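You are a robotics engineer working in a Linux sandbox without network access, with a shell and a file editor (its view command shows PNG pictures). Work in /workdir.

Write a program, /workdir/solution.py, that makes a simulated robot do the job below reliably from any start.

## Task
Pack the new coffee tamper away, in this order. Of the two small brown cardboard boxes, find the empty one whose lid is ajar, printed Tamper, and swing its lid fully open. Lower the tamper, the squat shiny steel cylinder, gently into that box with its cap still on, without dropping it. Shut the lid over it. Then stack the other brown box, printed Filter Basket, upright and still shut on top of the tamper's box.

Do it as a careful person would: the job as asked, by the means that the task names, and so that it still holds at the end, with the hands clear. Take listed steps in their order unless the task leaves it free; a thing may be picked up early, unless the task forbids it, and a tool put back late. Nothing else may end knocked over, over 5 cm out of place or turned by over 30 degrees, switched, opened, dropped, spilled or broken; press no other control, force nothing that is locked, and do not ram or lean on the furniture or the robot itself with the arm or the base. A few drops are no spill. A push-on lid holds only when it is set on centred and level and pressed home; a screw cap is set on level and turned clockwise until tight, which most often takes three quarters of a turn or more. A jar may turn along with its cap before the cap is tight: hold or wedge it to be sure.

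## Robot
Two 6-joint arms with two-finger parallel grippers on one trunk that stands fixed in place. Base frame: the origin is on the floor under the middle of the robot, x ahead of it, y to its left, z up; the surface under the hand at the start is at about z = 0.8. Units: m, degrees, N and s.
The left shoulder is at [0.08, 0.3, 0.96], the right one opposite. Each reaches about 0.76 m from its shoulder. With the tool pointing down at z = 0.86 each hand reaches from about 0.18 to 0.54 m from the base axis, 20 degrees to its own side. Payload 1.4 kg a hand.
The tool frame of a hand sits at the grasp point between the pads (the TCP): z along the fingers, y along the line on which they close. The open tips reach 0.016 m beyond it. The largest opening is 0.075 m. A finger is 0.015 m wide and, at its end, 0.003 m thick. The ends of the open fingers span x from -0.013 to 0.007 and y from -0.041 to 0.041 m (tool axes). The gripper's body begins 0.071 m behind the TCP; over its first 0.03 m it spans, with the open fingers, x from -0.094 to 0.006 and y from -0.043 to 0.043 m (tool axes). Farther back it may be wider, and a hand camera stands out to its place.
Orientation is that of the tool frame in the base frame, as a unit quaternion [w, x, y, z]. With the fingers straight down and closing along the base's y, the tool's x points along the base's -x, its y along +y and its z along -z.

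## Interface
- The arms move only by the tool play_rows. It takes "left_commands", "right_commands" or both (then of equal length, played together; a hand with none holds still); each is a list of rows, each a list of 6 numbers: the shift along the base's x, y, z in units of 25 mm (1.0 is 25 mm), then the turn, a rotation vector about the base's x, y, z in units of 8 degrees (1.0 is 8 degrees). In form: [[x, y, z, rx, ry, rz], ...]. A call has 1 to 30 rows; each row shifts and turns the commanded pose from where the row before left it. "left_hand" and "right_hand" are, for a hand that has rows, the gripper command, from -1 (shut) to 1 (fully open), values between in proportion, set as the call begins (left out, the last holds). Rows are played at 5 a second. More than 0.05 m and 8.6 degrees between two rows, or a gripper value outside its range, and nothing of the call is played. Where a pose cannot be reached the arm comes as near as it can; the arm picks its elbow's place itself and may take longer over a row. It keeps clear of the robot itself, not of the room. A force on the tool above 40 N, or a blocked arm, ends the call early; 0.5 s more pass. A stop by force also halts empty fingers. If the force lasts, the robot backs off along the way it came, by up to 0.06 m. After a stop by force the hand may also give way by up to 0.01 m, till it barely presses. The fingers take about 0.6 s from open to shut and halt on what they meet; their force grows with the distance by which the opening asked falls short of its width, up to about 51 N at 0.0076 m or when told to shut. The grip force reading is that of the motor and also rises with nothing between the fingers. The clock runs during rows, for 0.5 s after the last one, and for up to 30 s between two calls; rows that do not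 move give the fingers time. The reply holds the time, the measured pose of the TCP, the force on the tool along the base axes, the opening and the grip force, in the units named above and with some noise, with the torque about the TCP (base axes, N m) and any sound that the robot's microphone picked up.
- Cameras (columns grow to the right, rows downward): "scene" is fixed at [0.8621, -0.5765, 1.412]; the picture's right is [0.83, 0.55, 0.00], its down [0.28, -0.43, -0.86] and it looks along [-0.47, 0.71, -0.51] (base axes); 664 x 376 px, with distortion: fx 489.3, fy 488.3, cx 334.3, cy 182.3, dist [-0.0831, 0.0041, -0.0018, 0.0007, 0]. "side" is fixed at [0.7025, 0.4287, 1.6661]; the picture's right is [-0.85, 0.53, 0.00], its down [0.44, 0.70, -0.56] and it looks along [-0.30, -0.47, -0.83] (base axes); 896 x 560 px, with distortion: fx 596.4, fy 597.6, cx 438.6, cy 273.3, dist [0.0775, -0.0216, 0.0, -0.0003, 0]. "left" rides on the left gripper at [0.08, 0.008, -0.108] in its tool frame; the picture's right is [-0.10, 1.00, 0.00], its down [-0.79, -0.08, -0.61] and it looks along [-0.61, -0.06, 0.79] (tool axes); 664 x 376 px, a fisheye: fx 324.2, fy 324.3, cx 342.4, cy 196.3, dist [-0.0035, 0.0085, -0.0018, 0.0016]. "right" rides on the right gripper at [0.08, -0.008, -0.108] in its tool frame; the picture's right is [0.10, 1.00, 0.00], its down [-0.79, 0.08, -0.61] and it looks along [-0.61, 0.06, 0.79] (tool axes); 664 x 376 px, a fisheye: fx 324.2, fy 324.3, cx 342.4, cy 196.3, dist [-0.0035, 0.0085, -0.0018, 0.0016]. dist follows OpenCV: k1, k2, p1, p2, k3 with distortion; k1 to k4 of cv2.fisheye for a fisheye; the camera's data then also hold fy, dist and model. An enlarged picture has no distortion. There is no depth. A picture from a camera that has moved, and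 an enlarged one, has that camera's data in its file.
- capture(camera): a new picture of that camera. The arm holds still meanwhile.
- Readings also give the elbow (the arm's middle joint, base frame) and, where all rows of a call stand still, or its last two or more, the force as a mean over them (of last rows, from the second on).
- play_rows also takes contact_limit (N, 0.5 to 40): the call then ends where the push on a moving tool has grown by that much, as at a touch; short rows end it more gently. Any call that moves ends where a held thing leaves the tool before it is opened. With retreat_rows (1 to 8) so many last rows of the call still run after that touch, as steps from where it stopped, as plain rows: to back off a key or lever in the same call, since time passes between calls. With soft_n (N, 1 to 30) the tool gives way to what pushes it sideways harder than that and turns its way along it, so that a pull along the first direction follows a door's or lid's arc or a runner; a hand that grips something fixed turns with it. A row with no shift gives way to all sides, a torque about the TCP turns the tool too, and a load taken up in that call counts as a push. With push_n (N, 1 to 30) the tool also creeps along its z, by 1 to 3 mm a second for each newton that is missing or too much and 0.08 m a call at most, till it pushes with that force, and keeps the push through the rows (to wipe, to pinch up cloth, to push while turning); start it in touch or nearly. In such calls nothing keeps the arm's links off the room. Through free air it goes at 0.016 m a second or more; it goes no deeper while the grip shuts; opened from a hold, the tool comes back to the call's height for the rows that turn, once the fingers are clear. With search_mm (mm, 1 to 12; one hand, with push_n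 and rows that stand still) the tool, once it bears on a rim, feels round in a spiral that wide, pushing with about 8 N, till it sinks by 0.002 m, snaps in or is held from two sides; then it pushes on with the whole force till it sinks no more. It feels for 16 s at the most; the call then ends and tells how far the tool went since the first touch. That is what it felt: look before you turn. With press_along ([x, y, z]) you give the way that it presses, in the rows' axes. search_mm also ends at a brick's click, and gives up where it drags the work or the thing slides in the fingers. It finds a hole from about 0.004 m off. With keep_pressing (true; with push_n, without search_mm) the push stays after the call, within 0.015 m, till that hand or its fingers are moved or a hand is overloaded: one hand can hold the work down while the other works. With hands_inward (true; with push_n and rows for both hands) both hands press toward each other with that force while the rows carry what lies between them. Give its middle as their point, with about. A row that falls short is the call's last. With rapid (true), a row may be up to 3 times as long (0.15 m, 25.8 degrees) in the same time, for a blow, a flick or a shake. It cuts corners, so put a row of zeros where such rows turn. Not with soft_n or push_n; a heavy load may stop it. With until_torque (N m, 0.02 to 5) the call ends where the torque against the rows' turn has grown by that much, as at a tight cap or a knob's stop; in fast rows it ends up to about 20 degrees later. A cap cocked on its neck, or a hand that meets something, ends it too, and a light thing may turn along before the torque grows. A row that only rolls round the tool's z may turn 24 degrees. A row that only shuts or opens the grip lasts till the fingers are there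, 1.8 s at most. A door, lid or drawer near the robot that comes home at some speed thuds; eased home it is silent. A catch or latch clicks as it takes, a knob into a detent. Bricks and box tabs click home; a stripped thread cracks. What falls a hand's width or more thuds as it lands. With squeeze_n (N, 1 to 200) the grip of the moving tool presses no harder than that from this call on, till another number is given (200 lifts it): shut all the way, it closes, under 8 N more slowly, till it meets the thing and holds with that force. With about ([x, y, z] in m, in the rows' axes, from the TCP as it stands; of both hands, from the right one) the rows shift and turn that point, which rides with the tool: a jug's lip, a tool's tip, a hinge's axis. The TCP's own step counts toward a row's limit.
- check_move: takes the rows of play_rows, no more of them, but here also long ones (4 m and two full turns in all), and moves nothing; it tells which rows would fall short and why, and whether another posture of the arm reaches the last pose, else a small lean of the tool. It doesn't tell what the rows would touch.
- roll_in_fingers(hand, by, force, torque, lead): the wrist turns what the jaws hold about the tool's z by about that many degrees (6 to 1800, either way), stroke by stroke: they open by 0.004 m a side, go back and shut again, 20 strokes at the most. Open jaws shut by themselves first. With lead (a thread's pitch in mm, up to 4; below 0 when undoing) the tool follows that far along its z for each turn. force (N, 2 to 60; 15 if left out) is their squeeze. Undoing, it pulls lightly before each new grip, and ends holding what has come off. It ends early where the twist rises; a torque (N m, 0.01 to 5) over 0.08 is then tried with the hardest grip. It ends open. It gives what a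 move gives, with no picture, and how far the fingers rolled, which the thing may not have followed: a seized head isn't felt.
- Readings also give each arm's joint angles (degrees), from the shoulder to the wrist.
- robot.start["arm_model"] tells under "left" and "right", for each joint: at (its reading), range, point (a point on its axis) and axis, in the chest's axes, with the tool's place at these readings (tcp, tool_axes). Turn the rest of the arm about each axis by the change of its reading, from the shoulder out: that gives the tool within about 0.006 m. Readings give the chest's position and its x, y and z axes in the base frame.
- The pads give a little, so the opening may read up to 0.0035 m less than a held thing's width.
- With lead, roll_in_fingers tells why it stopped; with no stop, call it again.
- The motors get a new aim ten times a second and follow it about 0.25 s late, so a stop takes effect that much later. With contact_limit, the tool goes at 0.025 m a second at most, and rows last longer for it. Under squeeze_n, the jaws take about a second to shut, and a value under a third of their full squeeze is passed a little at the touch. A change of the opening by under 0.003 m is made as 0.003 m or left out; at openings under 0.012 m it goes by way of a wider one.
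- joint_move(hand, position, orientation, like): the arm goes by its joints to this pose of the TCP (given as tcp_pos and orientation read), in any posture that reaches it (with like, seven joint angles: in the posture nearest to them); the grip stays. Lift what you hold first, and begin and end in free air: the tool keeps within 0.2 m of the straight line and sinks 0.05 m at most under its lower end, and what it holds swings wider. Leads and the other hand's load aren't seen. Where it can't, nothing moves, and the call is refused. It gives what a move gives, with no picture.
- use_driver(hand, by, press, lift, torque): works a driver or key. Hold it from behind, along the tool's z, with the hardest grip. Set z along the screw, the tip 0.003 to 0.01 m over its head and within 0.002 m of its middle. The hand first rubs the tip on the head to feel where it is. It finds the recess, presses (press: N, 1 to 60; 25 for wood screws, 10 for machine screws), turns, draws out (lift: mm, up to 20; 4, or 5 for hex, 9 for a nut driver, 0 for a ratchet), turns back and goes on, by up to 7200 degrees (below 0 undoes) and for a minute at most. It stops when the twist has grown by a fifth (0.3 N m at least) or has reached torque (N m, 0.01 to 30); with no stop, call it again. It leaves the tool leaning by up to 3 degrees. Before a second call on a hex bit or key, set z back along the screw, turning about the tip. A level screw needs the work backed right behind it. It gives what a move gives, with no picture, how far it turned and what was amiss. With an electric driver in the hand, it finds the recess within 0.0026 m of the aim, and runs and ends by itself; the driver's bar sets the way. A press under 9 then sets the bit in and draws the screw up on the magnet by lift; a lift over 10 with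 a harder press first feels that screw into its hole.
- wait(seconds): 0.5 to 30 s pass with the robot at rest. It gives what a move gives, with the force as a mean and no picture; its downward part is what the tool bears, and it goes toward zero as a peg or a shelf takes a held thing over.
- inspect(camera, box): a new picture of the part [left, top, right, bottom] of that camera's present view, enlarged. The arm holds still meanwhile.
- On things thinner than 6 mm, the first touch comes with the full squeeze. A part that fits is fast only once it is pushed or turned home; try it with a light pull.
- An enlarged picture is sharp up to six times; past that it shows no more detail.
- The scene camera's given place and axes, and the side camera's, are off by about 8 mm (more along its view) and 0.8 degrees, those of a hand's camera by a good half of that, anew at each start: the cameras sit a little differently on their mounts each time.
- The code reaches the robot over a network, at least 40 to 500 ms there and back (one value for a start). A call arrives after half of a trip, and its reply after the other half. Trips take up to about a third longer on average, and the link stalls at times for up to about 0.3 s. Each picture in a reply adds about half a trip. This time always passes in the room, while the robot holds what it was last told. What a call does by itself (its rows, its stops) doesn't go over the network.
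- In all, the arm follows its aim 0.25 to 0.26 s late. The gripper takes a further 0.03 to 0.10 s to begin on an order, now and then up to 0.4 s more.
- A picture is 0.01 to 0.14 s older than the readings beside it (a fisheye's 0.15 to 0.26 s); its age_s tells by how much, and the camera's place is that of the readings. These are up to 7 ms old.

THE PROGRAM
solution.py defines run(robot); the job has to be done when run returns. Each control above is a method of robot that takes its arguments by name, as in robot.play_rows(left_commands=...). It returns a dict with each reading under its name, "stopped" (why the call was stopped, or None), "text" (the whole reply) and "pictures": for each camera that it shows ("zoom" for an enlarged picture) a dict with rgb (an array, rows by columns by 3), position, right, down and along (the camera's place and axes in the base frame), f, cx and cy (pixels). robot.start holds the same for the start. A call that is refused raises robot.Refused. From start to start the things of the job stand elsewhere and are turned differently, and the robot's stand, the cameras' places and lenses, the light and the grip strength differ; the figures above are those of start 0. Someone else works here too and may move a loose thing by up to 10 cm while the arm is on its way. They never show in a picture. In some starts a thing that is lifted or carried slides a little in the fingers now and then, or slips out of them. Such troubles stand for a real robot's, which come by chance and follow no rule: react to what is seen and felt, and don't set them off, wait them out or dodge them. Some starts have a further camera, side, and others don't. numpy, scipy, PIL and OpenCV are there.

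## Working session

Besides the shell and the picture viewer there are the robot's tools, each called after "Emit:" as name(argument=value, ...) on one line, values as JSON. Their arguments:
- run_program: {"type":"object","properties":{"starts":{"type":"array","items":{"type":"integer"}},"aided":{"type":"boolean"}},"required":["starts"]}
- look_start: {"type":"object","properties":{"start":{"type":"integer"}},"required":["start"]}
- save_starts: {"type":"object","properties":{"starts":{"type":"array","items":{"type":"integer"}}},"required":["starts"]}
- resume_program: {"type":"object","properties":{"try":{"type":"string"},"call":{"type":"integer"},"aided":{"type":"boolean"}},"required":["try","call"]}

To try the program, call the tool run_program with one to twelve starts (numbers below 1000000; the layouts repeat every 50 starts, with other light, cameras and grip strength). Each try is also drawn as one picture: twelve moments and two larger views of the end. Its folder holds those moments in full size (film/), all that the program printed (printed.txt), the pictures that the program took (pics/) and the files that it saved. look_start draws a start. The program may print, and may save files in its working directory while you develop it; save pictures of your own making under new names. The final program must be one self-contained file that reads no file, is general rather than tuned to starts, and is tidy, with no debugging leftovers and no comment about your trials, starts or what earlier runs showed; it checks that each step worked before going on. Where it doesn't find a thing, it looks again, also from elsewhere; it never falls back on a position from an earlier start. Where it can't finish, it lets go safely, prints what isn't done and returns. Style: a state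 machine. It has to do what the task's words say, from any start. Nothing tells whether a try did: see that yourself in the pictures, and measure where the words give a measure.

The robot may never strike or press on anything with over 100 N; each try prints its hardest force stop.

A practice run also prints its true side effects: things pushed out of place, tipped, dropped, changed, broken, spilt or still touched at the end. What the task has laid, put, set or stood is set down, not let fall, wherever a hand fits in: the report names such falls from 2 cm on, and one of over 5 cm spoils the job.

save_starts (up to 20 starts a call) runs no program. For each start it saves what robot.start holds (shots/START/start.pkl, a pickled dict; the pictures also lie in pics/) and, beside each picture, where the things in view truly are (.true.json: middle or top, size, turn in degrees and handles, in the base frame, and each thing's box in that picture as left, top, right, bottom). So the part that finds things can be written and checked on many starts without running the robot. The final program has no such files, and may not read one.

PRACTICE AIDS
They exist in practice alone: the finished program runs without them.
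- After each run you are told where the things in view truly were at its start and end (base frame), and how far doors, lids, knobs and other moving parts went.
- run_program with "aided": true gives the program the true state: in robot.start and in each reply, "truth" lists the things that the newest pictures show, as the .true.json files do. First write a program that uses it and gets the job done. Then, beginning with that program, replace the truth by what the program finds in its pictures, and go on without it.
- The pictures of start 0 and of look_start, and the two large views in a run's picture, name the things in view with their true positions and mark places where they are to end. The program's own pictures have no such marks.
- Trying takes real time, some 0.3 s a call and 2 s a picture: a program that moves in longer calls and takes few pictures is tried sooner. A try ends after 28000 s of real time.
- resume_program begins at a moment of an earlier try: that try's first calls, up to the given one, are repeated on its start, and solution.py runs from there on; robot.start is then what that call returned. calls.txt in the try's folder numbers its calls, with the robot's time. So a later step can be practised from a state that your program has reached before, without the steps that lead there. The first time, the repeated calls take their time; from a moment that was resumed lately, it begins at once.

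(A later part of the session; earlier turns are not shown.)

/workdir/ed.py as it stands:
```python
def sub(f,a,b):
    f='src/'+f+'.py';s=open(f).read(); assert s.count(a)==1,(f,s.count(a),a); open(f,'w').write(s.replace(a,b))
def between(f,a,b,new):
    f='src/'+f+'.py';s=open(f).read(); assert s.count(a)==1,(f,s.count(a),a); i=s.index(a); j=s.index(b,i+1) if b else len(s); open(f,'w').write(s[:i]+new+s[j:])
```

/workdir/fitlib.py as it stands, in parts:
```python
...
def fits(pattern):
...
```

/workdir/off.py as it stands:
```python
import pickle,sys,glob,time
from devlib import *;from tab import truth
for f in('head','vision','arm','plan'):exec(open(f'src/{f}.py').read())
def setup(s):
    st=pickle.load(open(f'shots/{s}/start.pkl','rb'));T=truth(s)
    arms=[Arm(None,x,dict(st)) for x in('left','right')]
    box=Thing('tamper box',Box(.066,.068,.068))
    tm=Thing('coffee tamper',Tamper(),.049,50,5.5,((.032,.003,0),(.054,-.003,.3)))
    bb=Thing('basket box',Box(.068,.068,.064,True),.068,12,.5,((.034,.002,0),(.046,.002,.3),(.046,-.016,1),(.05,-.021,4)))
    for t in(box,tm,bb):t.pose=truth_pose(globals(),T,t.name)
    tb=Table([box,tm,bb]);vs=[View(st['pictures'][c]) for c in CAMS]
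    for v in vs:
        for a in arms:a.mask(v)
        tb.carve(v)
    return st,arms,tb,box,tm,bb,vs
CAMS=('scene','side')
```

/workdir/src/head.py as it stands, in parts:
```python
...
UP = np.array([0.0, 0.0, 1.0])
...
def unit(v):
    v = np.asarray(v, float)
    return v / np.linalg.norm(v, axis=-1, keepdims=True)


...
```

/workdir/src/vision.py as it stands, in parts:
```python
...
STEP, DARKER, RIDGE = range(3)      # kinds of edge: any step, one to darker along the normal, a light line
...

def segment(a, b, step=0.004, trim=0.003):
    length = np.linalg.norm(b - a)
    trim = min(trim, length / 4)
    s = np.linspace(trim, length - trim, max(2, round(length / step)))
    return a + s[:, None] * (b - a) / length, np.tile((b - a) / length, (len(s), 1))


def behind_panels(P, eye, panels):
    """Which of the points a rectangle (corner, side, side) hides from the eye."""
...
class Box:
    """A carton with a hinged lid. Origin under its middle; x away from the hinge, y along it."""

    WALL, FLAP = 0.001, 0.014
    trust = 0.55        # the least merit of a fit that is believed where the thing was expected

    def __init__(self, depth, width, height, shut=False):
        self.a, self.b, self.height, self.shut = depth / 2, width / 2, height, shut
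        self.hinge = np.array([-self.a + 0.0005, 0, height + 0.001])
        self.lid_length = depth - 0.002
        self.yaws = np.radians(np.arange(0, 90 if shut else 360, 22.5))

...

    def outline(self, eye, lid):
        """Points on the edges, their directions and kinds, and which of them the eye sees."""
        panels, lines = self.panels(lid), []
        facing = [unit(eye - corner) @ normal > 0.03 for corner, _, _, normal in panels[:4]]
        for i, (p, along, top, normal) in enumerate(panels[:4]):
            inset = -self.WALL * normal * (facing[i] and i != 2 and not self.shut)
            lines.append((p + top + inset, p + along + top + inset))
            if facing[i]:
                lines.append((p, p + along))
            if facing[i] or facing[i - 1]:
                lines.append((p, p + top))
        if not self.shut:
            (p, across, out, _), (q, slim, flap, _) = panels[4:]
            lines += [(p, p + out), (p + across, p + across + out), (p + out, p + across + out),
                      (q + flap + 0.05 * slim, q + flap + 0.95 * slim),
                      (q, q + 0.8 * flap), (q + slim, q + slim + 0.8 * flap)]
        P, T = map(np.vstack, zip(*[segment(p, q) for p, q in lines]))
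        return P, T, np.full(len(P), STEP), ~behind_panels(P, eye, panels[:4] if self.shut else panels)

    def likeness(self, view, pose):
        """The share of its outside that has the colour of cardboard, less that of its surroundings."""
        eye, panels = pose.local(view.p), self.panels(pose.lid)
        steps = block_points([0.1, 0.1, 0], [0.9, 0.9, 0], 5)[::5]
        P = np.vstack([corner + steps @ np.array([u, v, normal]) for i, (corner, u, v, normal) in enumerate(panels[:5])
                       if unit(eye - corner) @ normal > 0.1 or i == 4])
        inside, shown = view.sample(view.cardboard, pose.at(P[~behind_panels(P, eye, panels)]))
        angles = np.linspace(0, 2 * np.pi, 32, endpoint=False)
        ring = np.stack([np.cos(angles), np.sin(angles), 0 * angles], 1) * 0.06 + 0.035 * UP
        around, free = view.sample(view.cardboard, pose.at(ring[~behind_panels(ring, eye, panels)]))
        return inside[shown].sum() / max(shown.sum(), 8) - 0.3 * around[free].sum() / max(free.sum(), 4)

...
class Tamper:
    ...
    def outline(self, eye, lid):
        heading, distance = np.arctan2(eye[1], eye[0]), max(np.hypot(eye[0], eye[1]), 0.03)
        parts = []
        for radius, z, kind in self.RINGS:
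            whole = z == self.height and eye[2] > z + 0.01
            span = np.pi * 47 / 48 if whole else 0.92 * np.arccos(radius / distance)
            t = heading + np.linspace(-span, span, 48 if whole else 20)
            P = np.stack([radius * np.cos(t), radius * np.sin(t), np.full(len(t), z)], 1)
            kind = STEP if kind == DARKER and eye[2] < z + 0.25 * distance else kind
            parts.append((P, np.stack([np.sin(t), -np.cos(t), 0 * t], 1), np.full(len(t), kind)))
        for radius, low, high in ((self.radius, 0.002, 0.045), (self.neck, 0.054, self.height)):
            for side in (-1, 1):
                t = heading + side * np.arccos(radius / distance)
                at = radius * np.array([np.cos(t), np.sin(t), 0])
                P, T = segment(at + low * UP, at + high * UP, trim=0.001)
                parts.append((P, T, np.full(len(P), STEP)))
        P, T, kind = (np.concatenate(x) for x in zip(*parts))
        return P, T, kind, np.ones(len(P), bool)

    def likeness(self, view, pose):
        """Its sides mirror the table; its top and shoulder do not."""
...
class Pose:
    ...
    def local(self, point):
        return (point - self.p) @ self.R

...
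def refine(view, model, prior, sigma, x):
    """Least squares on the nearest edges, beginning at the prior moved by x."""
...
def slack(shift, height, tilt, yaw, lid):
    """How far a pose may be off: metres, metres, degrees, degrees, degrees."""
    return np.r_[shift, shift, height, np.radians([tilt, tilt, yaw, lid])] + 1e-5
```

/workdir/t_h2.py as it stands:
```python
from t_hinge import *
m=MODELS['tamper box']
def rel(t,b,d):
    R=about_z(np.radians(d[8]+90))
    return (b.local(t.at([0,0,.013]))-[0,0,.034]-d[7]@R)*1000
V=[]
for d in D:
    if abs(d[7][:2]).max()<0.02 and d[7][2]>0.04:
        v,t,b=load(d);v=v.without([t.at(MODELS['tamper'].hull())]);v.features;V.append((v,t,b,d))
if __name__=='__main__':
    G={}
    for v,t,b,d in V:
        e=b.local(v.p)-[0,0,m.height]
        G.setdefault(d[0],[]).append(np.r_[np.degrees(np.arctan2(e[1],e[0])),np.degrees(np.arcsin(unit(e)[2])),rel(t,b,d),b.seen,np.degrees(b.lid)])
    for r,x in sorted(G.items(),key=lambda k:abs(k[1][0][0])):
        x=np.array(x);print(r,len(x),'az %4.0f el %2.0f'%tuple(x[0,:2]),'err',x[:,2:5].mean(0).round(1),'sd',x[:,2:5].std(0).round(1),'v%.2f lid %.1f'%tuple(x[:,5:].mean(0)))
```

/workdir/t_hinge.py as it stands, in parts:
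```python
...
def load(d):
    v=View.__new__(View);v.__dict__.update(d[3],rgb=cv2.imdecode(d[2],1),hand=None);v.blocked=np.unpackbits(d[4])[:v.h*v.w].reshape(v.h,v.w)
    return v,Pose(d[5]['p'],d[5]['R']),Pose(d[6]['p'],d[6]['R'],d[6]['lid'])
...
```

```bash
cd /workdir; cat > t_h3.py <<'E'
from t_h2 import *
from collections import Counter
cnt=Counter();W=[]
for x in V:
    cnt[x[3][0]]+=1
    if cnt[x[3][0]]<=(8 if x[3][0]=='027_start119' else 3):W.append(x)
class PB(Box):
    q=np.zeros(8)
    def outline(s,eye,lid):
        hx,hz,near,far,ll,lw,hgx,hgz=s.q/1000
        s.lid_length=2*s.a-0.002+ll; s.hinge=np.array([-s.a+0.0005+hgx,0,s.height+0.001+hgz])
        panels, lines = s.panels(lid), []
        facing = [unit(eye - corner) @ normal > 0.03 for corner, _, _, normal in panels[:4]]
        for i, (p, along, top, normal) in enumerate(panels[:4]):
            inset = np.array([hx,0,hz]) if i==2 else -normal*(near if facing[i] else far)
            lines.append((p + top + inset, p + along + top + inset))
            if facing[i]: lines.append((p, p + along))
            if facing[i] or facing[i - 1]: lines.append((p, p + top))
        (p, across, out, _), (q, slim, flap, _) = panels[4:]
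        w=np.array([0,lw,0])
        lines += [(p-w, p + out-w), (p + across+w, p + across + out+w), (p + out, p + across + out),
                  (q + flap + 0.05 * slim, q + flap + 0.95 * slim),(q, q + 0.8 * flap), (q + slim, q + slim + 0.8 * flap)]
        P, T = map(np.vstack, zip(*[segment(p, q) for p, q in lines]))
        return P, T, np.full(len(P), STEP), ~behind_panels(P, eye, panels)
pb=PB(.066,.068,.068)
def ev(q,show=False):
    pb.q=np.array(q,float);E=[];S=[];L=[]
    for v,t,b,d in W:
        for _ in range(2):b=refine(v,pb,b,slack(.004,.005,1.5,2,2),np.zeros(7))
        E.append(rel(t,b,d));S.append(b.support);L.append(np.degrees(b.lid))
    E=np.array(E);c=np.sqrt((E[:,:2]**2).sum(1)+1).mean()-1
    if show:
        G={}
        for (v,t,b,d),e,s in zip(W,E,S):
            y=b.local(v.p);G.setdefault(round(abs(np.degrees(np.arctan2(y[1],y[0])))/45),[]).append(np.r_[e[0],e[1]*np.sign(y[1]),e[2],s])
        for k in sorted(G):print('  ',k*45,len(G[k]),np.mean(G[k],0).round(2),np.std(G[k],0).round(2))
    return c-3*np.mean(S),c,np.mean(S),np.mean(L),np.std(L)
if __name__=='__main__':
    import time;t0=time.time()
    for q in eval(sys.argv[1]):print(q,np.round(ev(q,True),3),round(time.time()-t0))
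E
python t_h3.py "[[0,0,1,0,0,0,0,0],[1.5,0,1,0,0,0,0,0],[2,1,1,0,0,0,0,0],[2,2,1,0,0,0,0,0],[2,0.5,1.5,0,0,0,0,0],[2,0.5,1.5,1.5,0,0,0,0]]"
```

```text
   45 59 [1.25 0.94 2.48 0.79] [0.61 0.8  1.23 0.04]
   135 79 [-0.83  0.81  0.85  0.75] [1.61 0.95 2.24 0.04]
   180 8 [-6.44 -0.71  3.29  0.88] [0.52 0.41 0.57 0.02]
[0, 0, 1, 0, 0, 0, 0, 0] [ -1.047   1.278   0.775 150.96    2.971] 2
   45 59 [1.28 0.99 2.65 0.79] [0.67 0.9  1.62 0.04]
   135 79 [-0.82  0.78  0.79  0.72] [1.23 0.87 2.06 0.04]
   180 8 [-4.98 -0.77  3.38  0.88] [0.48 0.4  0.49 0.02]
[1.5, 0, 1, 0, 0, 0, 0, 0] [ -1.048   1.216   0.755 150.703   3.665] 5
   45 59 [1.27 0.98 2.6  0.79] [0.66 0.89 1.58 0.04]
   135 79 [-0.57  0.84  1.02  0.74] [1.3  0.85 1.99 0.05]
   180 8 [-5.29 -0.54  3.31  0.82] [2.23 0.55 0.5  0.09]
[2, 1, 1, 0, 0, 0, 0, 0] [ -1.149   1.149   0.766 150.456   3.439] 7
   45 59 [1.22 0.92 2.39 0.79] [0.6  0.81 1.38 0.04]
   135 79 [-0.46  0.88  1.12  0.76] [1.51 0.89 2.06 0.05]
   180 8 [-7.8  -0.3   3.29  0.71] [0.99 0.82 0.63 0.04]
[2, 2, 1, 0, 0, 0, 0, 0] [ -1.033   1.271   0.768 150.595   2.866] 9
   45 59 [0.94 0.78 3.3  0.8 ] [0.69 0.88 1.56 0.04]
   135 79 [-0.73  0.39  0.95  0.74] [1.15 0.78 1.89 0.04]
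   180 8 [-4.02 -0.81  3.33  0.88] [0.48 0.42 0.51 0.02]
[2, 0.5, 1.5, 0, 0, 0, 0, 0] [ -1.396   0.918   0.771 150.257   3.604] 12
   45 59 [0.86 0.82 2.98 0.79] [0.67 0.87 1.44 0.04]
   135 79 [-0.69  0.28  0.6   0.74] [1.37 0.99 2.36 0.05]
   180 8 [ 0.18 -0.87 -2.68  0.87] [0.74 0.58 0.61 0.02]
[2, 0.5, 1.5, 1.5, 0, 0, 0, 0] [ -1.488   0.807   0.765 150.368   3.244] 14
```

```bash
cd /workdir; cat > t_h4.py <<'E'
import t_h3
from t_h3 import *
class PB2(Box):
    def outline(s,eye,lid):
        hx,hz,w,mode,out_,ll,lw,hgx,hgz=s.q/1000;mode=round(mode*1000)
        s.lid_length=2*s.a-0.002+ll; s.hinge=np.array([-s.a+0.0005+hgx,0,s.height+0.001+hgz])
        panels, lines = s.panels(lid), []
        facing = [unit(eye - corner) @ normal > 0.03 for corner, _, _, normal in panels[:4]]
        for i, (p, along, top, normal) in enumerate(panels[:4]):
            inset = np.array([hx,0,hz]) if i==2 else -normal*w
            lines.append((p + along + top + inset, p + top + inset, DARKER))
            if i!=2 and (mode==1 or mode==2 and not facing[i]): lines.append((p+top+out_*normal,p+along+top+out_*normal,DARKER))
            if facing[i]: lines.append((p, p + along,STEP))
            if facing[i] or facing[i - 1]: lines.append((p, p + top,STEP))
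        (p, across, out, _), (q, slim, flap, _) = panels[4:]
        w=np.array([0,lw,0])
        lines += [(a,b,STEP) for a,b in [(p-w, p + out-w), (p + across+w, p + across + out+w), (p + out, p + across + out),
                  (q + flap + 0.05 * slim, q + flap + 0.95 * slim),(q, q + 0.8 * flap), (q + slim, q + slim + 0.8 * flap)]]
        S=[segment(p, q) for p, q,_ in lines]
        P, T = map(np.vstack, zip(*S))
        return P, T, np.concatenate([np.full(len(x[0]),l[2]) for x,l in zip(S,lines)]), ~behind_panels(P, eye, panels)
t_h3.pb=PB2(.066,.068,.068)
if __name__=='__main__':
    for q in eval(sys.argv[1]):print(q,np.round(ev(q,True),3))
E
python t_h4.py "[[2,.5,1.5,0,0,0,0,0,0],[2,.5,1.5,1,0,0,0,0,0],[2,.5,1.5,2,0,0,0,0,0],[1.5,0,1.2,2,0,0,0,0,0]]"
```

```text
   45 59 [0.84 0.96 2.87 0.78] [0.66 0.68 1.4  0.05]
   135 79 [-0.81  0.31  0.61  0.73] [1.19 0.93 2.39 0.05]
   180 8 [-0.08 -0.62 -2.45  0.86] [0.67 0.42 0.6  0.03]
[2, 0.5, 1.5, 0, 0, 0, 0, 0, 0] [ -1.528   0.747   0.759 150.515   3.295]
   45 59 [0.71 0.76 2.95 0.69] [0.66 0.66 1.48 0.05]
   135 79 [-0.77  0.04  0.32  0.68] [1.26 0.88 2.26 0.05]
   180 8 [-0.04 -0.51 -2.48  0.79] [0.68 0.44 0.71 0.03]
[2, 0.5, 1.5, 1, 0, 0, 0, 0, 0] [ -1.391   0.673   0.688 150.44    3.298]
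   45 59 [0.79 0.95 2.66 0.77] [0.65 0.72 1.51 0.04]
   135 79 [-0.71  0.15  0.23  0.7 ] [1.2  0.82 2.08 0.05]
   180 8 [-0.04 -0.51 -2.48  0.79] [0.68 0.44 0.71 0.03]
[2, 0.5, 1.5, 2, 0, 0, 0, 0, 0] [ -1.503   0.693   0.732 150.474   3.302]
   45 59 [1.02 1.05 2.33 0.77] [0.65 0.69 1.53 0.04]
   135 79 [-0.59  0.41  0.26  0.69] [1.61 0.77 2.04 0.04]
   180 8 [-1.47 -0.49 -1.62  0.77] [0.72 0.43 0.71 0.03]
[1.5, 0, 1.2, 2, 0, 0, 0, 0, 0] [ -1.21    0.967   0.726 150.578   3.749]
```

```bash
cd /workdir; cat > t_h5.py <<'E'
from t_h4 import *
q=np.array([2,.5,1.5,0,0,0,0,0,0.]);best=ev(q)
for step in (0.7,0.7,0.35):
    for k in (0,1,2,5,6,7,8):
        for sg in (1,-1):
            imp=False
            while True:
                r=q.copy();r[k]+=sg*step;e=ev(r)
                if e[0]<best[0]-0.008:q,best,imp=r,e,True
                else:break
            if imp:break
    print(q.round(2),np.round(best,3),flush=True)
ev(q,True)
E
python t_h5.py; python - <<'E'
import json
t=json.load(open('/workdir/shots/0/pics/000_scene.true.json')) if __import__('os').path.exists('/workdir/shots/0/pics/000_scene.true.json') else None
for x in (t if isinstance(t,list) else t.get('things',t)):
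    if 'tamper' in x['name'] or 'basket' in x['name']: print(x)
E
```

```text
[ 2.   0.5  1.5  0.   0.  -0.7 -0.7 -0.7 -1.4] [ -1.713   0.562   0.758 149.391   3.251]
[ 2.   0.5  1.5  0.   0.  -0.7 -0.7 -0.7 -1.4] [ -1.713   0.562   0.758 149.391   3.251]
[ 2.    0.5   1.5   0.    0.   -1.05 -0.35 -0.7  -1.4 ] [ -1.77    0.517   0.762 149.453   3.497]
   45 59 [0.49 0.51 1.72 0.78] [0.63 0.63 1.08 0.05]
   135 79 [-0.15 -0.41 -1.38  0.74] [0.93 0.79 1.91 0.05]
   180 8 [ 0.18 -0.71 -2.11  0.92] [0.47 0.43 0.49 0.01]
{'name': 'tamper box lid', 'centre': [0.422, -0.026, 0.894], 'handles': [[0.406, -0.036, 0.914]], 'moves': 'turns', 'axis': [-0.53, 0.85, 0.0], 'pivot': [0.444, -0.012, 0.869], 'now': 44.3, 'shut_open': [0.0, 150.0], 'box': [288, 207, 321, 249]}
{'name': 'coffee tamper', 'centre': [0.651, 0.008, 0.845], 'size': [0.058, 0.058, 0.05], 'yaw': -70.0, 'tilt': 180, 'foot_top_z': [0.82, 0.87], 'box': [408, 262, 444, 301]}
{'name': 'tamper box', 'centre': [0.417, -0.029, 0.834], 'size': [0.068, 0.066, 0.068], 'yaw': 122.0, 'tilt': 0, 'foot_top_z': [0.8, 0.868], 'box': [282, 226, 322, 278]}
{'name': 'basket box', 'centre': [0.696, 0.19, 0.832], 'size': [0.068, 0.068, 0.064], 'yaw': -74.0, 'tilt': 0, 'foot_top_z': [0.8, 0.864], 'box': [466, 223, 508, 263]}
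{'name': 'basket box lid', 'centre': [0.7, 0.191, 0.864], 'handles': [[0.728, 0.199, 0.866]], 'moves': 'turns', 'axis': [0.27, -0.96, 0.0], 'pivot': [0.664, 0.181, 0.865], 'now': -0.0, 'shut_open': [0.0, 150.0], 'box': [470, 215, 508, 243]}
{'name': 'tamper cap', 'centre': [0.651, 0.008, 0.818], 'size': [0.058, 0.057, 0.026], 'yaw': -70.0, 'tilt': 180, 'foot_top_z': [0.805, 0.831], 'box': [407, 288, 442, 312]}
```

```bash
cd /workdir; cat > t_h6.py <<'E'
import t_h3
from t_h3 import *
class PB3(Box):
    def outline(s,eye,lid):
        hx,hz,w,o,ll,lw=s.q/1000
        s.lid_length=2*s.a-0.002+ll
        panels, lines = s.panels(lid), []
        facing = [unit(eye - corner) @ normal > 0.03 for corner, _, _, normal in panels[:4]]
        for i, (p, along, top, normal) in enumerate(panels[:4]):
            inset = np.array([hx,0,hz]) if i==2 else -normal*w
            if i==2 and lid<1.6 and facing[2] or lid<0.15: lines.append((p+top,p+along+top,STEP))
            else: lines.append((p + along + top + inset, p + top + inset, DARKER))
            if facing[i]: lines.append((p, p + along,STEP))
            if facing[i] or facing[i - 1]: lines.append((p, p + top,STEP))
        (p, across, out, n), (q, slim, flap, _) = panels[4:]
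        w=np.array([0,lw,0]);p=p+o*n;q=q+o*n
        lines += [(a,b,STEP) for a,b in [(p-w, p + out-w), (p + across+w, p + across + out+w), (p + out, p + across + out),
                  (q + flap + 0.05 * slim, q + flap + 0.95 * slim),(q, q + 0.8 * flap), (q + slim, q + slim + 0.8 * flap)]]
        S=[segment(p, q) for p, q,_ in lines]
        P, T = map(np.vstack, zip(*S))
        return P, T, np.concatenate([np.full(len(x[0]),l[2]) for x,l in zip(S,lines)]), ~behind_panels(P, eye, panels)
pb=t_h3.pb=PB3(.066,.068,.068)
if not os.path.exists('v/oth.pkl'):
    O=[]
    for r,i,f,c,v,p in fits('runs/02[3-7]*'):
        T=f['truth']
        if f['name']=='tamper box' and 'tamper box' in T and T['tamper box']['tilt']==0 and p.merit>0.55 and abs(np.degrees(p.lid)-T['tamper box lid']['now'])<8 and (p.lid<1 or not v.fisheye):
            O.append((r,i,cv2.imencode('.png',v.rgb)[1],{k:x for k,x in v.__dict__.items() if k in('p','R','f','c','k','h','w','fisheye','hand')},np.packbits(v.blocked),p.__dict__,p.__dict__,T['tamper box lid']['now']))
    pickle.dump(O,open('v/oth.pkl','wb'))
O=[(load(d),d[7]) for d in pickle.load(open('v/oth.pkl','rb'))[::2]]
def other(model):
    G={}
    for (v,_,b),lid in O:
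        for _ in range(2):b=refine(v,model,b,slack(.004,.005,1.5,2,3),np.zeros(7))
        G.setdefault((v.fisheye,round(lid/45)),[]).append([b.support,b.lid_support,np.degrees(b.lid)-lid])
    print('   ',' | '.join('%s%d n%d s%.2f l%.2f %+.1f±%.1f'%('FH'[k[0]],k[1],len(x),*np.mean(x,0),np.std(x,0)[2]) for k,x in sorted(G.items())))
other(m)
for q in eval(sys.argv[1]):print(q,np.round(ev(q,True),3));other(pb)
E
python t_h6.py "[[2,.5,1.5,0,0,0],[2,.5,1.5,.75,-1,0],[2,.5,1.5,1.5,-1,-.3],[2,.5,1.5,.75,0,0]]"
```

```text
    F1 n19 s0.81 l0.81 +0.4±0.5 | F3 n7 s0.80 l0.81 +0.4±0.7 | H0 n24 s0.74 l0.64 -0.1±1.7 | H1 n71 s0.77 l0.75 -0.3±1.0
   45 59 [0.84 0.96 2.87 0.78] [0.66 0.68 1.4  0.05]
   135 79 [-0.81  0.31  0.61  0.73] [1.19 0.93 2.39 0.05]
   180 8 [-0.08 -0.62 -2.45  0.86] [0.67 0.42 0.6  0.03]
[2, 0.5, 1.5, 0, 0, 0] [ -1.528   0.747   0.759 150.515   3.295]
    F1 n19 s0.76 l0.80 +1.1±0.6 | F3 n7 s0.74 l0.85 -0.7±0.6 | H0 n24 s0.76 l0.64 -0.9±1.3 | H1 n71 s0.72 l0.76 +0.5±0.7
   45 59 [0.62 0.72 2.14 0.78] [0.65 0.68 1.1  0.05]
   135 79 [-0.35 -0.12 -0.64  0.72] [1.1  0.9  2.34 0.05]
   180 8 [-0.01 -0.61 -2.36  0.89] [0.6  0.43 0.59 0.03]
[2, 0.5, 1.5, 0.75, -1, 0] [ -1.655   0.61    0.755 150.094   3.617]
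    F1 n19 s0.76 l0.79 +0.2±0.8 | F3 n7 s0.72 l0.84 +0.1±0.2 | H0 n24 s0.71 l0.52 -1.0±2.9 | H1 n71 s0.70 l0.74 -0.1±0.8
   45 59 [0.57 0.63 1.99 0.78] [0.63 0.64 1.06 0.05]
   135 79 [-0.27 -0.33 -1.17  0.74] [1.1  0.83 2.1  0.05]
   180 8 [ 0.16 -0.7  -2.15  0.92] [0.52 0.44 0.54 0.01]
[2, 0.5, 1.5, 1.5, -1, -0.3] [ -1.719   0.574   0.764 149.533   3.447]
    F1 n19 s0.74 l0.73 -0.5±0.9 | F3 n7 s0.72 l0.86 +0.2±0.2 | H0 n24 s0.70 l0.48 -2.1±2.3 | H1 n71 s0.68 l0.68 -0.7±0.9
   45 59 [0.84 1.03 2.86 0.78] [0.64 0.71 1.35 0.05]
   135 79 [-0.87  0.27  0.4   0.74] [1.24 0.87 2.21 0.06]
   180 8 [-0.02 -0.61 -2.34  0.89] [0.61 0.43 0.59 0.03]
[2, 0.5, 1.5, 0.75, 0, 0] [ -1.538   0.766   0.768 150.046   3.244]
    F1 n19 s0.77 l0.82 +0.5±0.6 | F3 n7 s0.74 l0.87 -0.7±0.5 | H0 n24 s0.74 l0.60 -1.7±1.3 | H1 n71 s0.72 l0.76 -0.0±0.7
```

```bash
cd /workdir; cat t_plan.py | head -30; python t_plan.py 0 50 > v/plan_before.txt 2>&1; python - <<'E'
from ed import *
between('vision','    def outline(self, eye, lid):\n        """Points on the edges','    def likeness(self, view, pose):\n        """The share','''    def outline(self, eye, lid):
        """Points on the edges, their directions and kinds, and which of them the eye sees.
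        Under a wide open lid the rim is lit, and its inner edge is the plainest."""
        panels, lines, wide = self.panels(lid), [], lid > np.pi / 2
        facing = [unit(eye - corner) @ normal > 0.03 for corner, _, _, normal in panels[:4]]
        for i, (p, along, top, normal) in enumerate(panels[:4]):
            inner = wide or facing[i] and i != 2 and not self.shut
            rim = p + top + inner * ([0.002, 0, 0.0005] if i == 2 else -self.WALL * normal) * np.ones(3)
            lines.append((rim + along, rim, DARKER if wide else STEP))
            if facing[i]:
                lines.append((p, p + along, STEP))
            if facing[i] or facing[i - 1]:
                lines.append((p, p + top, STEP))
        if not self.shut:
            (p, across, out, normal), (q, slim, flap, _) = panels[4:]
            p, q = (p, q) + wide * 0.001 * (1.2 * normal - unit(out))
            lines += [(a, b, STEP) for a, b in (
                (p, p + out), (p + across, p + across + out), (p + out, p + across + out),
                (q + flap + 0.05 * slim, q + flap + 0.95 * slim), (q, q + 0.8 * flap), (q + slim, q + slim + 0.8 * flap))]
        P, T, kind = map(np.concatenate, zip(*itertools.starmap(segment, lines)))
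        return P, T, kind, ~behind_panels(P, eye, panels[:4] if self.shut else panels)

''')
sub('vision','''def segment(a, b, step=0.004, trim=0.003):
    length = np.linalg.norm(b - a)
    trim = min(trim, length / 4)
    s = np.linspace(trim, length - trim, max(2, round(length / step)))
    return a + s[:, None] * (b - a) / length, np.tile((b - a) / length, (len(s), 1))
''','''def segment(a, b, kind, trim=0.003):
    """Points along a straight edge, with their direction and kind."""
    length = np.linalg.norm(b - a)
    trim = min(trim, length / 4)
    s = np.linspace(trim, length - trim, max(2, round(length / 0.004)))
    return a + s[:, None] * (b - a) / length, np.tile((b - a) / length, (len(s), 1)), np.full(len(s), kind)
''')
sub('vision','''                P, T = segment(at + low * UP, at + high * UP, trim=0.001)
                parts.append((P, T, np.full(len(P), STEP)))
''','''                parts.append(segment(at + low * UP, at + high * UP, STEP, 0.001))
''')
sub('vision','''            rim = p + top + inner * ([0.002, 0, 0.0005] if i == 2 else -self.WALL * normal) * np.ones(3)
''','''            rim = p + top + inner * (0.0005 * (i == 2) * (UP - normal) - self.WALL * normal)
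''')
sub('vision','WALL, FLAP = 0.001, 0.014','WALL, FLAP = 0.0015, 0.014')
E
grep -n "segment(" src/*.py | cut -c1-120
cat > t_h7.py <<'E'
import t_h3
from t_h3 import *
O=[(load(d),d[7]) for d in pickle.load(open('v/oth.pkl','rb'))[::2]]
def other(model):
    G={}
    for (v,_,b),lid in O:
        for _ in range(2):b=refine(v,model,b,slack(.004,.005,1.5,2,3),np.zeros(7))
        G.setdefault((v.fisheye,round(lid/45)),[]).append([b.support,b.lid_support,np.degrees(b.lid)-lid])
    print('   ',' | '.join('%s%d n%d s%.2f l%.2f %+.1f±%.1f'%('FH'[k[0]],k[1],len(x),*np.mean(x,0),np.std(x,0)[2]) for k,x in sorted(G.items())))
t_h3.pb=m
print(np.round(ev([0],True),3));other(m)
E
python t_h7.py; python t_plan.py 0 50 > v/plan_after.txt 2>&1; diff v/plan_before.txt v/plan_after.txt | cut -c1-200 | head -30
```

```text
exec(open('off.py').read())
def dm(m,th):
    if not m:return 'NONE'
    g=m.entry(0);R=g[1];tilt=np.degrees(np.arcsin(-R[2,0]));tip=g[0]+R@TIP
    return '%s%3.0f h%2.0f c%4.1f%s'%(m.arm.side[0],tilt,tip[2]*1000,m.cost,' @%d'%(np.degrees(m.heading+m.turn)%360).round() if not m.place else ' >(%.2f,%.2f)'%tuple(m.place.p[:2]))
def ds(k):
    if not k:return 'NONE'
    return '%s t%2.0f o%3.0f %s'%(k.arm.side[0],np.degrees(np.arccos(-k.R[2,2])),np.degrees(k.overhang),'open' if k.opening else 'shut')
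for s in range(int(sys.argv[1]),int(sys.argv[2])):
    st,arms,tb,box,tm,bb,vs=setup(s);t0=time.time();out=[]
    out.append(ds(plan_stroke(tb,arms,box,True)));box.pose.lid=np.radians(150)
    def mv(th):
        r=[]
        for i in range(3):
            m=MovePlanner(tb,arms,th,box).plan();r.append(dm(m,th))
            if not m or not m.place:break
            th.pose=Pose(m.place.p,m.place.R@about_z(m.turn))
        return ', '.join(r)
    out.append(mv(tm));tm.pose=None
    out.append(ds(plan_stroke(tb,arms,box,False)));box.pose.lid=0
    out.append(mv(bb))
    print(s,' | '.join(out),'%.0fs'%(time.time()-t0),flush=True)
src/arm.py:337:        parts = [segment(*(FINGER_OUTLINE[i:i + 2] + [0, self.opening / 2, 0]) * [1, side, 1], 0.003, 0.0
src/vision.py:190:def segment(a, b, kind, trim=0.003):
src/vision.py:350:                parts.append(segment(at + low * UP, at + high * UP, STEP, 0.001))
   45 59 [0.61 0.75 2.11 0.78] [0.63 0.64 1.06 0.05]
   135 79 [-0.34 -0.14 -0.79  0.73] [0.98 0.85 2.15 0.05]
   180 8 [ 0.01 -0.63 -2.28  0.91] [0.58 0.43 0.58 0.02]
[ -1.701   0.576   0.759 149.77    3.577]
    F1 n19 s0.79 l0.81 +0.8±0.7 | F3 n7 s0.72 l0.85 +0.1±0.2 | H0 n24 s0.72 l0.63 +0.1±1.8 | H1 n71 s0.76 l0.75 +0.1±0.9
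1,50c1,50
< 0 l t30 o-14 open | l 52 h37 c 2.8 >(0.31,0.04), r 18 h56 c 0.5 @225 | l t30 o -7 open | l 52 h39 c 0.3 @90 3s
< 1 r t38 o-12 shut | r 61 h60 c 4.2 >(0.51,-0.12), r 30 h57 c 2.4 @225 | r t52 o  1 open | l 61 h52 c 4.0 >(0.47,-0.04), r 49 h39 c 0.2 @180 3s
< 2 l t54 o -3 open | l 67 h60 c12.5 >(0.51,0.16), l 40 h58 c 5.0 @315 | l t38 o-11 shut | l 55 h39 c 0.6 @0 2s
< 3 l t47 o -9 open | r 55 h59 c 3.7 >(0.55,-0.28), r 18 h56 c 0.5 @45 | r t22 o-21 open | l 55 h39 c 0.3 @270 3s
< 4 r t22 o-10 open | r 61 h60 c 2.4 >(0.43,0.00), r 18 h56 c 0.5 @225 | r t22 o -6 open | l 43 h39 c 0.1 @180 3s
< 5 r t22 o -8 open | r 63 h60 c 2.7 >(0.55,-0.20), r 18 h56 c 0.5 @45 | r t22 o-11 open | l 61 h52 c 1.0 @0 3s
< 6 l t30 o-10 shut | l 63 h60 c 2.8 >(0.51,-0.12), r 18 h56 c 0.4 @315 | r t14 o -7 open | l 46 h39 c 0.1 @180 3s
< 7 r t22 o-12 open | l 61 h60 c 2.3 >(0.43,-0.04), r 18 h56 c 0.5 @135 | r t22 o -5 open | l 55 h39 c 0.5 @0 3s
< 8 l t70 o -9 open | r 61 h60 c 2.6 >(0.43,0.00), r 18 h56 c 0.8 @45 | r t22 o -6 shut | l 30 h37 c 1.6 >(0.43,0.00), r 40 h38 c 0.0 @0 3s
< 9 r t22 o -9 open | l 61 h60 c 4.3 >(0.47,-0.08), r 18 h56 c 0.5 @315 | r t22 o -8 open | l 52 h39 c 2.1 >(0.51,-0.04), r 43 h39 c 0.0 @270 3s
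< 10 r t30 o -9 open | r 61 h60 c 3.6 >(0.43,0.00), r 18 h56 c 0.5 @225 | r t22 o -4 open | l 49 h39 c 0.2 @180 3s
< 11 l t70 o-10 open | r 61 h60 c 6.4 >(0.43,0.00), r 24 h57 c 2.2 @45 | r t22 o -6 shut | NONE 2s
< 12 r t22 o -9 open | r 52 h37 c 2.2 >(0.39,0.04), r 18 h56 c 0.5 @225 | r t22 o -4 open | r 52 h39 c 0.1 @270 3s
< 13 l t70 o -9 open | l 67 h60 c 8.2 >(0.47,-0.04), r 18 h56 c 0.7 @45 | r t22 o-21 open | l 67 h52 c 5.9 @270 2s
< 14 r t22 o-11 open | l 63 h60 c 2.4 >(0.47,-0.08), r 18 h56 c 0.5 @225 | r t22 o -6 open | l 52 h39 c 0.1 @180 3s
< 15 l t30 o -9 open | r 61 h60 c 2.4 >(0.43,0.04), r 18 h56 c 0.6 @315 | r t14 o-14 open | l 52 h39 c 0.0 @270 3s
< 16 l t62 o-16 open | l 61 h60 c 5.5 >(0.43,0.00), r 30 h57 c 2.3 @315 | r t30 o -8 shut | l 61 h52 c 2.5 @270 2s
< 17 l t62 o-10 open | r 63 h60 c 2.7 >(0.47,-0.04), r 18 h56 c 0.4 @315 | r t22 o-15 open | l 61 h52 c 1.0 @270 3s
< 18 r t30 o -7 open | r 63 h60 c 3.3 >(0.47,-0.04), r 18 h56 c 0.5 @315 | r t22 o-15 open | l 58 h52 c 1.1 @270 3s
< 19 r t30 o 16 open | l 63 h60 c 6.8 >(0.43,-0.04), r 36 h58 c 4.6 @45 | r t30 o-13 shut | l 55 h39 c 2.1 >(0.43,0.04), r 49 h39 c 0.1 @0 3s
< 20 l t38 o-10 shut | l 61 h60 c 4.7 >(0.47,0.00), r 18 h56 c 0.6 @315 | r t22 o-12 open | l 46 h39 c 0.2 @270 3s
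< 21 r t44 o -9 shut | l 63 h60 c 5.6 >(0.47,0.00), r 30 h57 c 2.3 @225 | r t66 o 28 open | l 36 h38 c 1.7 >(0.43,-0.04), r 43 h39 c 0.1 @180 4s
< 22 r t30 o-13 shut | r 55 h59 c 3.1 >(0.43,-0.08), r 24 h57 c 1.4 @225 | r t40 o 42 shut | l 52 h39 c 1.8 >(0.43,0.00), r 40 h38 c 0.1 @180 4s
< 23 r t22 o-22 open | l 67 h60 c 8.4 >(0.47,0.04), r 24 h57 c 1.1 @135 | l t42 o-17 open | l 55 h51 c 0.7 @90 3s
< 24 r t22 o-19 open | r 61 h60 c 2.4 >(0.51,-0.24), r 18 h56 c 0.4 @135 | l t38 o -5 open | l 52 h39 c 0.0 @90 3s
< 25 r t22 o-10 open | l 61 h60 c 2.4 >(0.43,0.04), r 18 h56 c 0.5 @135 | l t38 o-11 shut | l 49 h39 c 0.3 @0 3s
< 26 r t31 o -9 open | l 49 h59 c 4.0 >(0.43,-0.20), r 24 h57 c 1.1 @315 | r t30 o-11 open | l 61 h52 c 1.9 @270 2s
< 27 r t30 o-11 open | r 52 h37 c 2.1 >(0.47,-0.24), r 18 h56 c 0.5 @45 | r t22 o -7 open | l 58 h52 c 1.0 @0 3s
< 28 r t30 o-13 shut | r 52 h37 c 2.1 >(0.39,-0.16), r 18 h56 c 0.5 @225 | r t30 o 31 shut | l 49 h39 c 1.9 >(0.35,-0.16), r 30 h37 c 0.1 @180 4s
```

```bash
cd /workdir; diff <(sed 's/ [0-9]*s$//' v/plan_before.txt) <(sed 's/ [0-9]*s$//' v/plan_after.txt) | grep '^[<>]' | cut -c1-170 | head -12; sed -n 325,357p src/arm.py; sed -n 276,398p src/plan.py
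```

```text
< 0 l t30 o-14 open | l 52 h37 c 2.8 >(0.31,0.04), r 18 h56 c 0.5 @225 | l t30 o -7 open | l 52 h39 c 0.3 @90
< 1 r t38 o-12 shut | r 61 h60 c 4.2 >(0.51,-0.12), r 30 h57 c 2.4 @225 | r t52 o  1 open | l 61 h52 c 4.0 >(0.47,-0.04), r 49 h39 c 0.2 @180
< 2 l t54 o -3 open | l 67 h60 c12.5 >(0.51,0.16), l 40 h58 c 5.0 @315 | l t38 o-11 shut | l 55 h39 c 0.6 @0
< 3 l t47 o -9 open | r 55 h59 c 3.7 >(0.55,-0.28), r 18 h56 c 0.5 @45 | r t22 o-21 open | l 55 h39 c 0.3 @270
< 4 r t22 o-10 open | r 61 h60 c 2.4 >(0.43,0.00), r 18 h56 c 0.5 @225 | r t22 o -6 open | l 43 h39 c 0.1 @180
< 5 r t22 o -8 open | r 63 h60 c 2.7 >(0.55,-0.20), r 18 h56 c 0.5 @45 | r t22 o-11 open | l 61 h52 c 1.0 @0
< 6 l t30 o-10 shut | l 63 h60 c 2.8 >(0.51,-0.12), r 18 h56 c 0.4 @315 | r t14 o -7 open | l 46 h39 c 0.1 @180
< 7 r t22 o-12 open | l 61 h60 c 2.3 >(0.43,-0.04), r 18 h56 c 0.5 @135 | r t22 o -5 open | l 55 h39 c 0.5 @0
< 8 l t70 o -9 open | r 61 h60 c 2.6 >(0.43,0.00), r 18 h56 c 0.8 @45 | r t22 o -6 shut | l 30 h37 c 1.6 >(0.43,0.00), r 40 h38 c 0.0 @0
< 9 r t22 o -9 open | l 61 h60 c 4.3 >(0.47,-0.08), r 18 h56 c 0.5 @315 | r t22 o -8 open | l 52 h39 c 2.1 >(0.51,-0.04), r 43 h39 c 0.0 @270
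< 10 r t30 o -9 open | r 61 h60 c 3.6 >(0.43,0.00), r 18 h56 c 0.5 @225 | r t22 o -4 open | l 49 h39 c 0.2 @180
< 11 l t70 o-10 open | r 61 h60 c 6.4 >(0.43,0.00), r 24 h57 c 2.2 @45 | r t22 o -6 shut | NONE
    def mask(self, view):
        """Marks what this arm hides in another camera's view."""
        (p, R), joints = self.pose, self.joints(self.pose)
        ball = 0.05 * unit(block_points([-1] * 3, [1] * 3, 4))
        for a, b in zip(joints, joints[1:]):
            view.block(np.vstack([a + ball, b + ball]))
        fingers = [finger_points(self.opening, side, FINGER_SECTIONS[:, 0]) for side in (1, -1)]
        for part in HAND_BLOCKS + fingers:
            view.block(p + part @ R.T, round(0.015 * view.scale(p)))

    def calibrate(self):
        """Finds how the camera really sits on the hand from the open fingers' outline."""
        parts = [segment(*(FINGER_OUTLINE[i:i + 2] + [0, self.opening / 2, 0]) * [1, side, 1], 0.003, 0.001)
                 for side in (1, -1) for i in range(len(FINGER_OUTLINE) - 1)]
        pic, (p, R) = self.picture(), self.pose
        P, T = (np.vstack(x) @ R.T for x in zip(*parts))
        P, feat = P + p, features(pic["rgb"], 0.8)
        sigma = np.array([0.0027, 0.0027, 0.005, 0.004, 0.004, 0.005])
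        results = []
        for shift in block_points([-0.004, -0.004, -0.007], [0.004, 0.004, 0.007]):
            x = np.r_[shift, 0, 0, 0]
            for reach in (8, 5, 3, 2):
                uv, n = View(pic, x).normals(P, T)
                offset, strength = find_edges(feat, uv, n, reach, np.full(len(P), STEP))
                A = np.array([((View(pic, x + 1e-5 * e).pixels(P) - uv) * n).sum(1) / 1e-5 for e in np.eye(6)]).T
                trust, dx = strength / (strength + 0.05), np.zeros(6)
                for _ in range(5):
                    w = 2 * trust / (1 + ((offset - A @ dx) / (0.25 * reach)) ** 2)
                    dx = np.linalg.solve(A.T @ (w[:, None] * A) + np.diag(sigma ** -2), A.T @ (w * offset) - x / sigma ** 2)
                x = x + dx
            results.append((w.mean() / 2, x))
        support, self.mount = max(results, key=lambda r: r[0])
        return support
# ---------------------------------------------------------------- planning a stroke that swings the lid

class Stroke:
    """Tool poses, in the box's frame, at which a finger just touches the lid to open it or to shut it."""

    # The lid's angle (degrees) and how far below its edge the finger is (mm). Under a low lid the finger rises
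    # faster than the edge, so that friction helps; later it keeps pace with it, so that the box stays down.
    OPENING = [38, 66, 90, 115, 156], [24, 11, 8, 8, 12]
    SHUTTING = [6, 40, 90, 150], [1, 8, 11, 19]

    def __init__(self, box, arm, R, opening, opens):
        self.box, self.arm, self.R, self.opening, self.opens = box, arm, R, opening, opens
        self.push = np.array([-1.0 if opens else 1.0, 0, 0])
        self.end = np.radians(156 if opens else 6)
        sides = [1, -1] if opening == 0 else [-np.sign(R[:, 1] @ self.push)]
        self.parts = [np.vstack([finger_part(opening, side, part) for side in sides]) @ R.T for part in (0, 1)]
        self.idle = np.vstack([finger_part(opening, -sides[0], part) for part in (0, 1)]) @ R.T
        points = np.vstack(self.parts)
        self.heights = points[:, 2].min() + np.arange(0, 0.06, 0.0005)
        self.front = self.profile(self.parts)
        self.corner = self.heights[(self.front - 1.5 * self.heights).argmax()]
        fronts = np.interp(self.corner + np.array([0.002, 0.012, 0.022]), self.heights, self.front)
        self.overhang = math.atan2(np.diff(fronts).max(), 0.01)
        foremost = np.interp(points[:, 2], self.heights, self.front) - points @ self.push < 0.002
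        touching = points[foremost & (points[:, 2] < self.corner + 0.012), 1]
        self.middle = (touching.min() + touching.max()) / 2

    def profile(self, parts):
        """How far these convex sets of points reach toward the lid at each of the heights."""
        fronts = [np.full(len(self.heights), -1.0)]
        for points in filter(len, parts):
            outline = cv2.convexHull(np.float32([points @ self.push, points[:, 2]]).T.copy())[:, 0]
            outline = np.roll(outline, -outline[:, 1].argmin(), 0)
            front, heights = outline[:outline[:, 1].argmax() + 1].T
            fronts.append(np.interp(self.heights + 1e-6, heights, front, left=-1.0, right=-1.0))
        return np.max(fronts, 0)

    @cached_property
    def inner_front(self):
        """The front of only as much of the finger as is well within the lid's width."""
        return self.profile([part[abs(part[:, 1] - self.middle) < self.box.b - 0.008] for part in self.parts])

    def level(self, lid):
        fold, edge = self.box.lid_edges(lid)
        depth = np.interp(np.degrees(lid), *(self.OPENING if self.opens else self.SHUTTING)) / 1000
        if self.opens:
            return max(edge[2] - depth - self.corner, self.box.height + 0.006 - self.heights[0])
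        return fold[2] - depth - np.interp(np.degrees(lid), [30, 80], [self.heights[0], self.corner])

    def advance(self, lid, front):
        """How far along the push the tool is where this front meets the lid."""
        fold, edge = self.box.lid_edges(lid)
        section = np.vstack([np.linspace(self.box.hinge, fold, 128), np.linspace(fold, edge, 20)])
        return min((section @ self.push - np.interp(section[:, 2] - self.level(lid), self.heights, front, left=-1.0)).min(), 0.2)

    def at(self, lid, back=0.0):
        return self.push * (self.advance(lid, self.front) - back) + [0, -self.middle, self.level(lid)], self.R

    def pushing(self, lid):
        """A finger that leans over a wide open lid can only drag it up, so it has to bear on its edge."""
        lead = np.interp(self.overhang, [0, 0.8], [0, 0.008]) * np.interp(np.degrees(lid), [80, 120], [0, 1])
        return self.at(lid, 0.0 if self.opens else -lead)

    def slant(self):
        """How unfit the finger's front is to push the lid: it may lean over it, or hang too low behind its corner."""
        return ((max(self.overhang + 0.17, 0) / (0.15 if self.opens else 0.3)) ** 2 + (max(-0.4 - self.overhang, 0) / 0.25) ** 2
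                + (max(self.corner - self.heights[0] - 0.005, 0) / (0.002 if self.opens else 0.008)) ** 2)

    def risk(self, lid, pose):
        """How likely the finger is to pass by the lid's side, or the other one to meet the box or what is in it."""
        slack = self.advance(lid, self.inner_front) - self.advance(lid, self.front)
        gap = min(self.box.distance(pose[0] + self.idle, angle).min() for angle in (lid, 0)) if self.opening else np.inf
        return (slack / 0.002) ** 2 + (max(0.011 - gap, 0) / 0.003) ** 2

    def angles(self, lid):
        begin = lid - 0.1 * self.opens
        return np.linspace(begin, self.end, 2 + int(abs(self.end - begin) / 0.06))

    def entry(self, lid):
        pose = self.at(max(self.angles(lid)[0], 0.1), 0.006 * min(lid, 1.0))
        return pose if self.opens else raised(pose, 0.006 * max(math.cos(lid), 0))

    def exit(self):
        return self.at(self.end, 0.008) if self.opens else raised(self.at(self.end), 0.007)

    def hover(self, model, lid):
        return drawn_back(self.entry(lid), NEAR)


def plan_stroke(table, arms, thing, opens):
    """The stroke that pushes the lid most squarely and leaves the arm the most room."""
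    box, options = thing.pose.standing(), []
    for arm in arms:
        for lean, tilt, cant, turn in itertools.product(np.radians([0, -20, 20, -35, 35, -50, 50, -65, 65]),
                                                        np.radians(range(-10, 79, 8)),
                                                        (0, 0.25, 0.5) if opens else (0, -0.25), (0, 1, 2, 3)):
            heading = arm.heading_to(box.p) - box.yaw + lean
            R = about_z(heading) @ rotvec([0, -tilt, 0]) @ about_z(turn * np.pi / 2 - heading) @ pointing(0, 0)
            R = rotvec([0, cant, 0]) @ R
            if arm.kin.inverse(box.at([0, 0, 0.1]), box.R @ R)[1] < -0.3:
                continue
            for opening in (0.0, MAX_OPENING)[:1 + turn % 2]:
                stroke = Stroke(thing.model, arm, R, opening, opens)
                cost = stroke.slant() + (tilt / 1.1) ** 2 + abs(cant) + 0.3 * (abs(lean) + (turn % 2 == 0) + arm.resting)
                options.append((cost, len(options), stroke))
    best, least = None, np.inf
    for cost, _, stroke in sorted(options):
        if cost > least:
            break
        moments = [(lid, [stroke.at(lid)]) for lid in np.linspace(box.lid, stroke.end, 7)]
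        moments += [(lid, [drawn_back(pose, by) for by in (0, 0.02, FAR)])
                    for lid, pose in ((box.lid, stroke.entry(box.lid)), (stroke.end, stroke.exit()))]
        worst = 0.0
        for lid, poses in moments:
            near = [(thing, Pose(box.p, box.R, lid))]
            awkward = table.cost(stroke.arm, [box.tool(pose) for pose in poses], stroke.opening, near)
            worst = max(worst, awkward + stroke.risk(lid, poses[0]))
            if cost + worst >= least:
                break
        else:
            best, least = stroke, cost + worst
            best.cost = least; best.worst = worst
    return best
```

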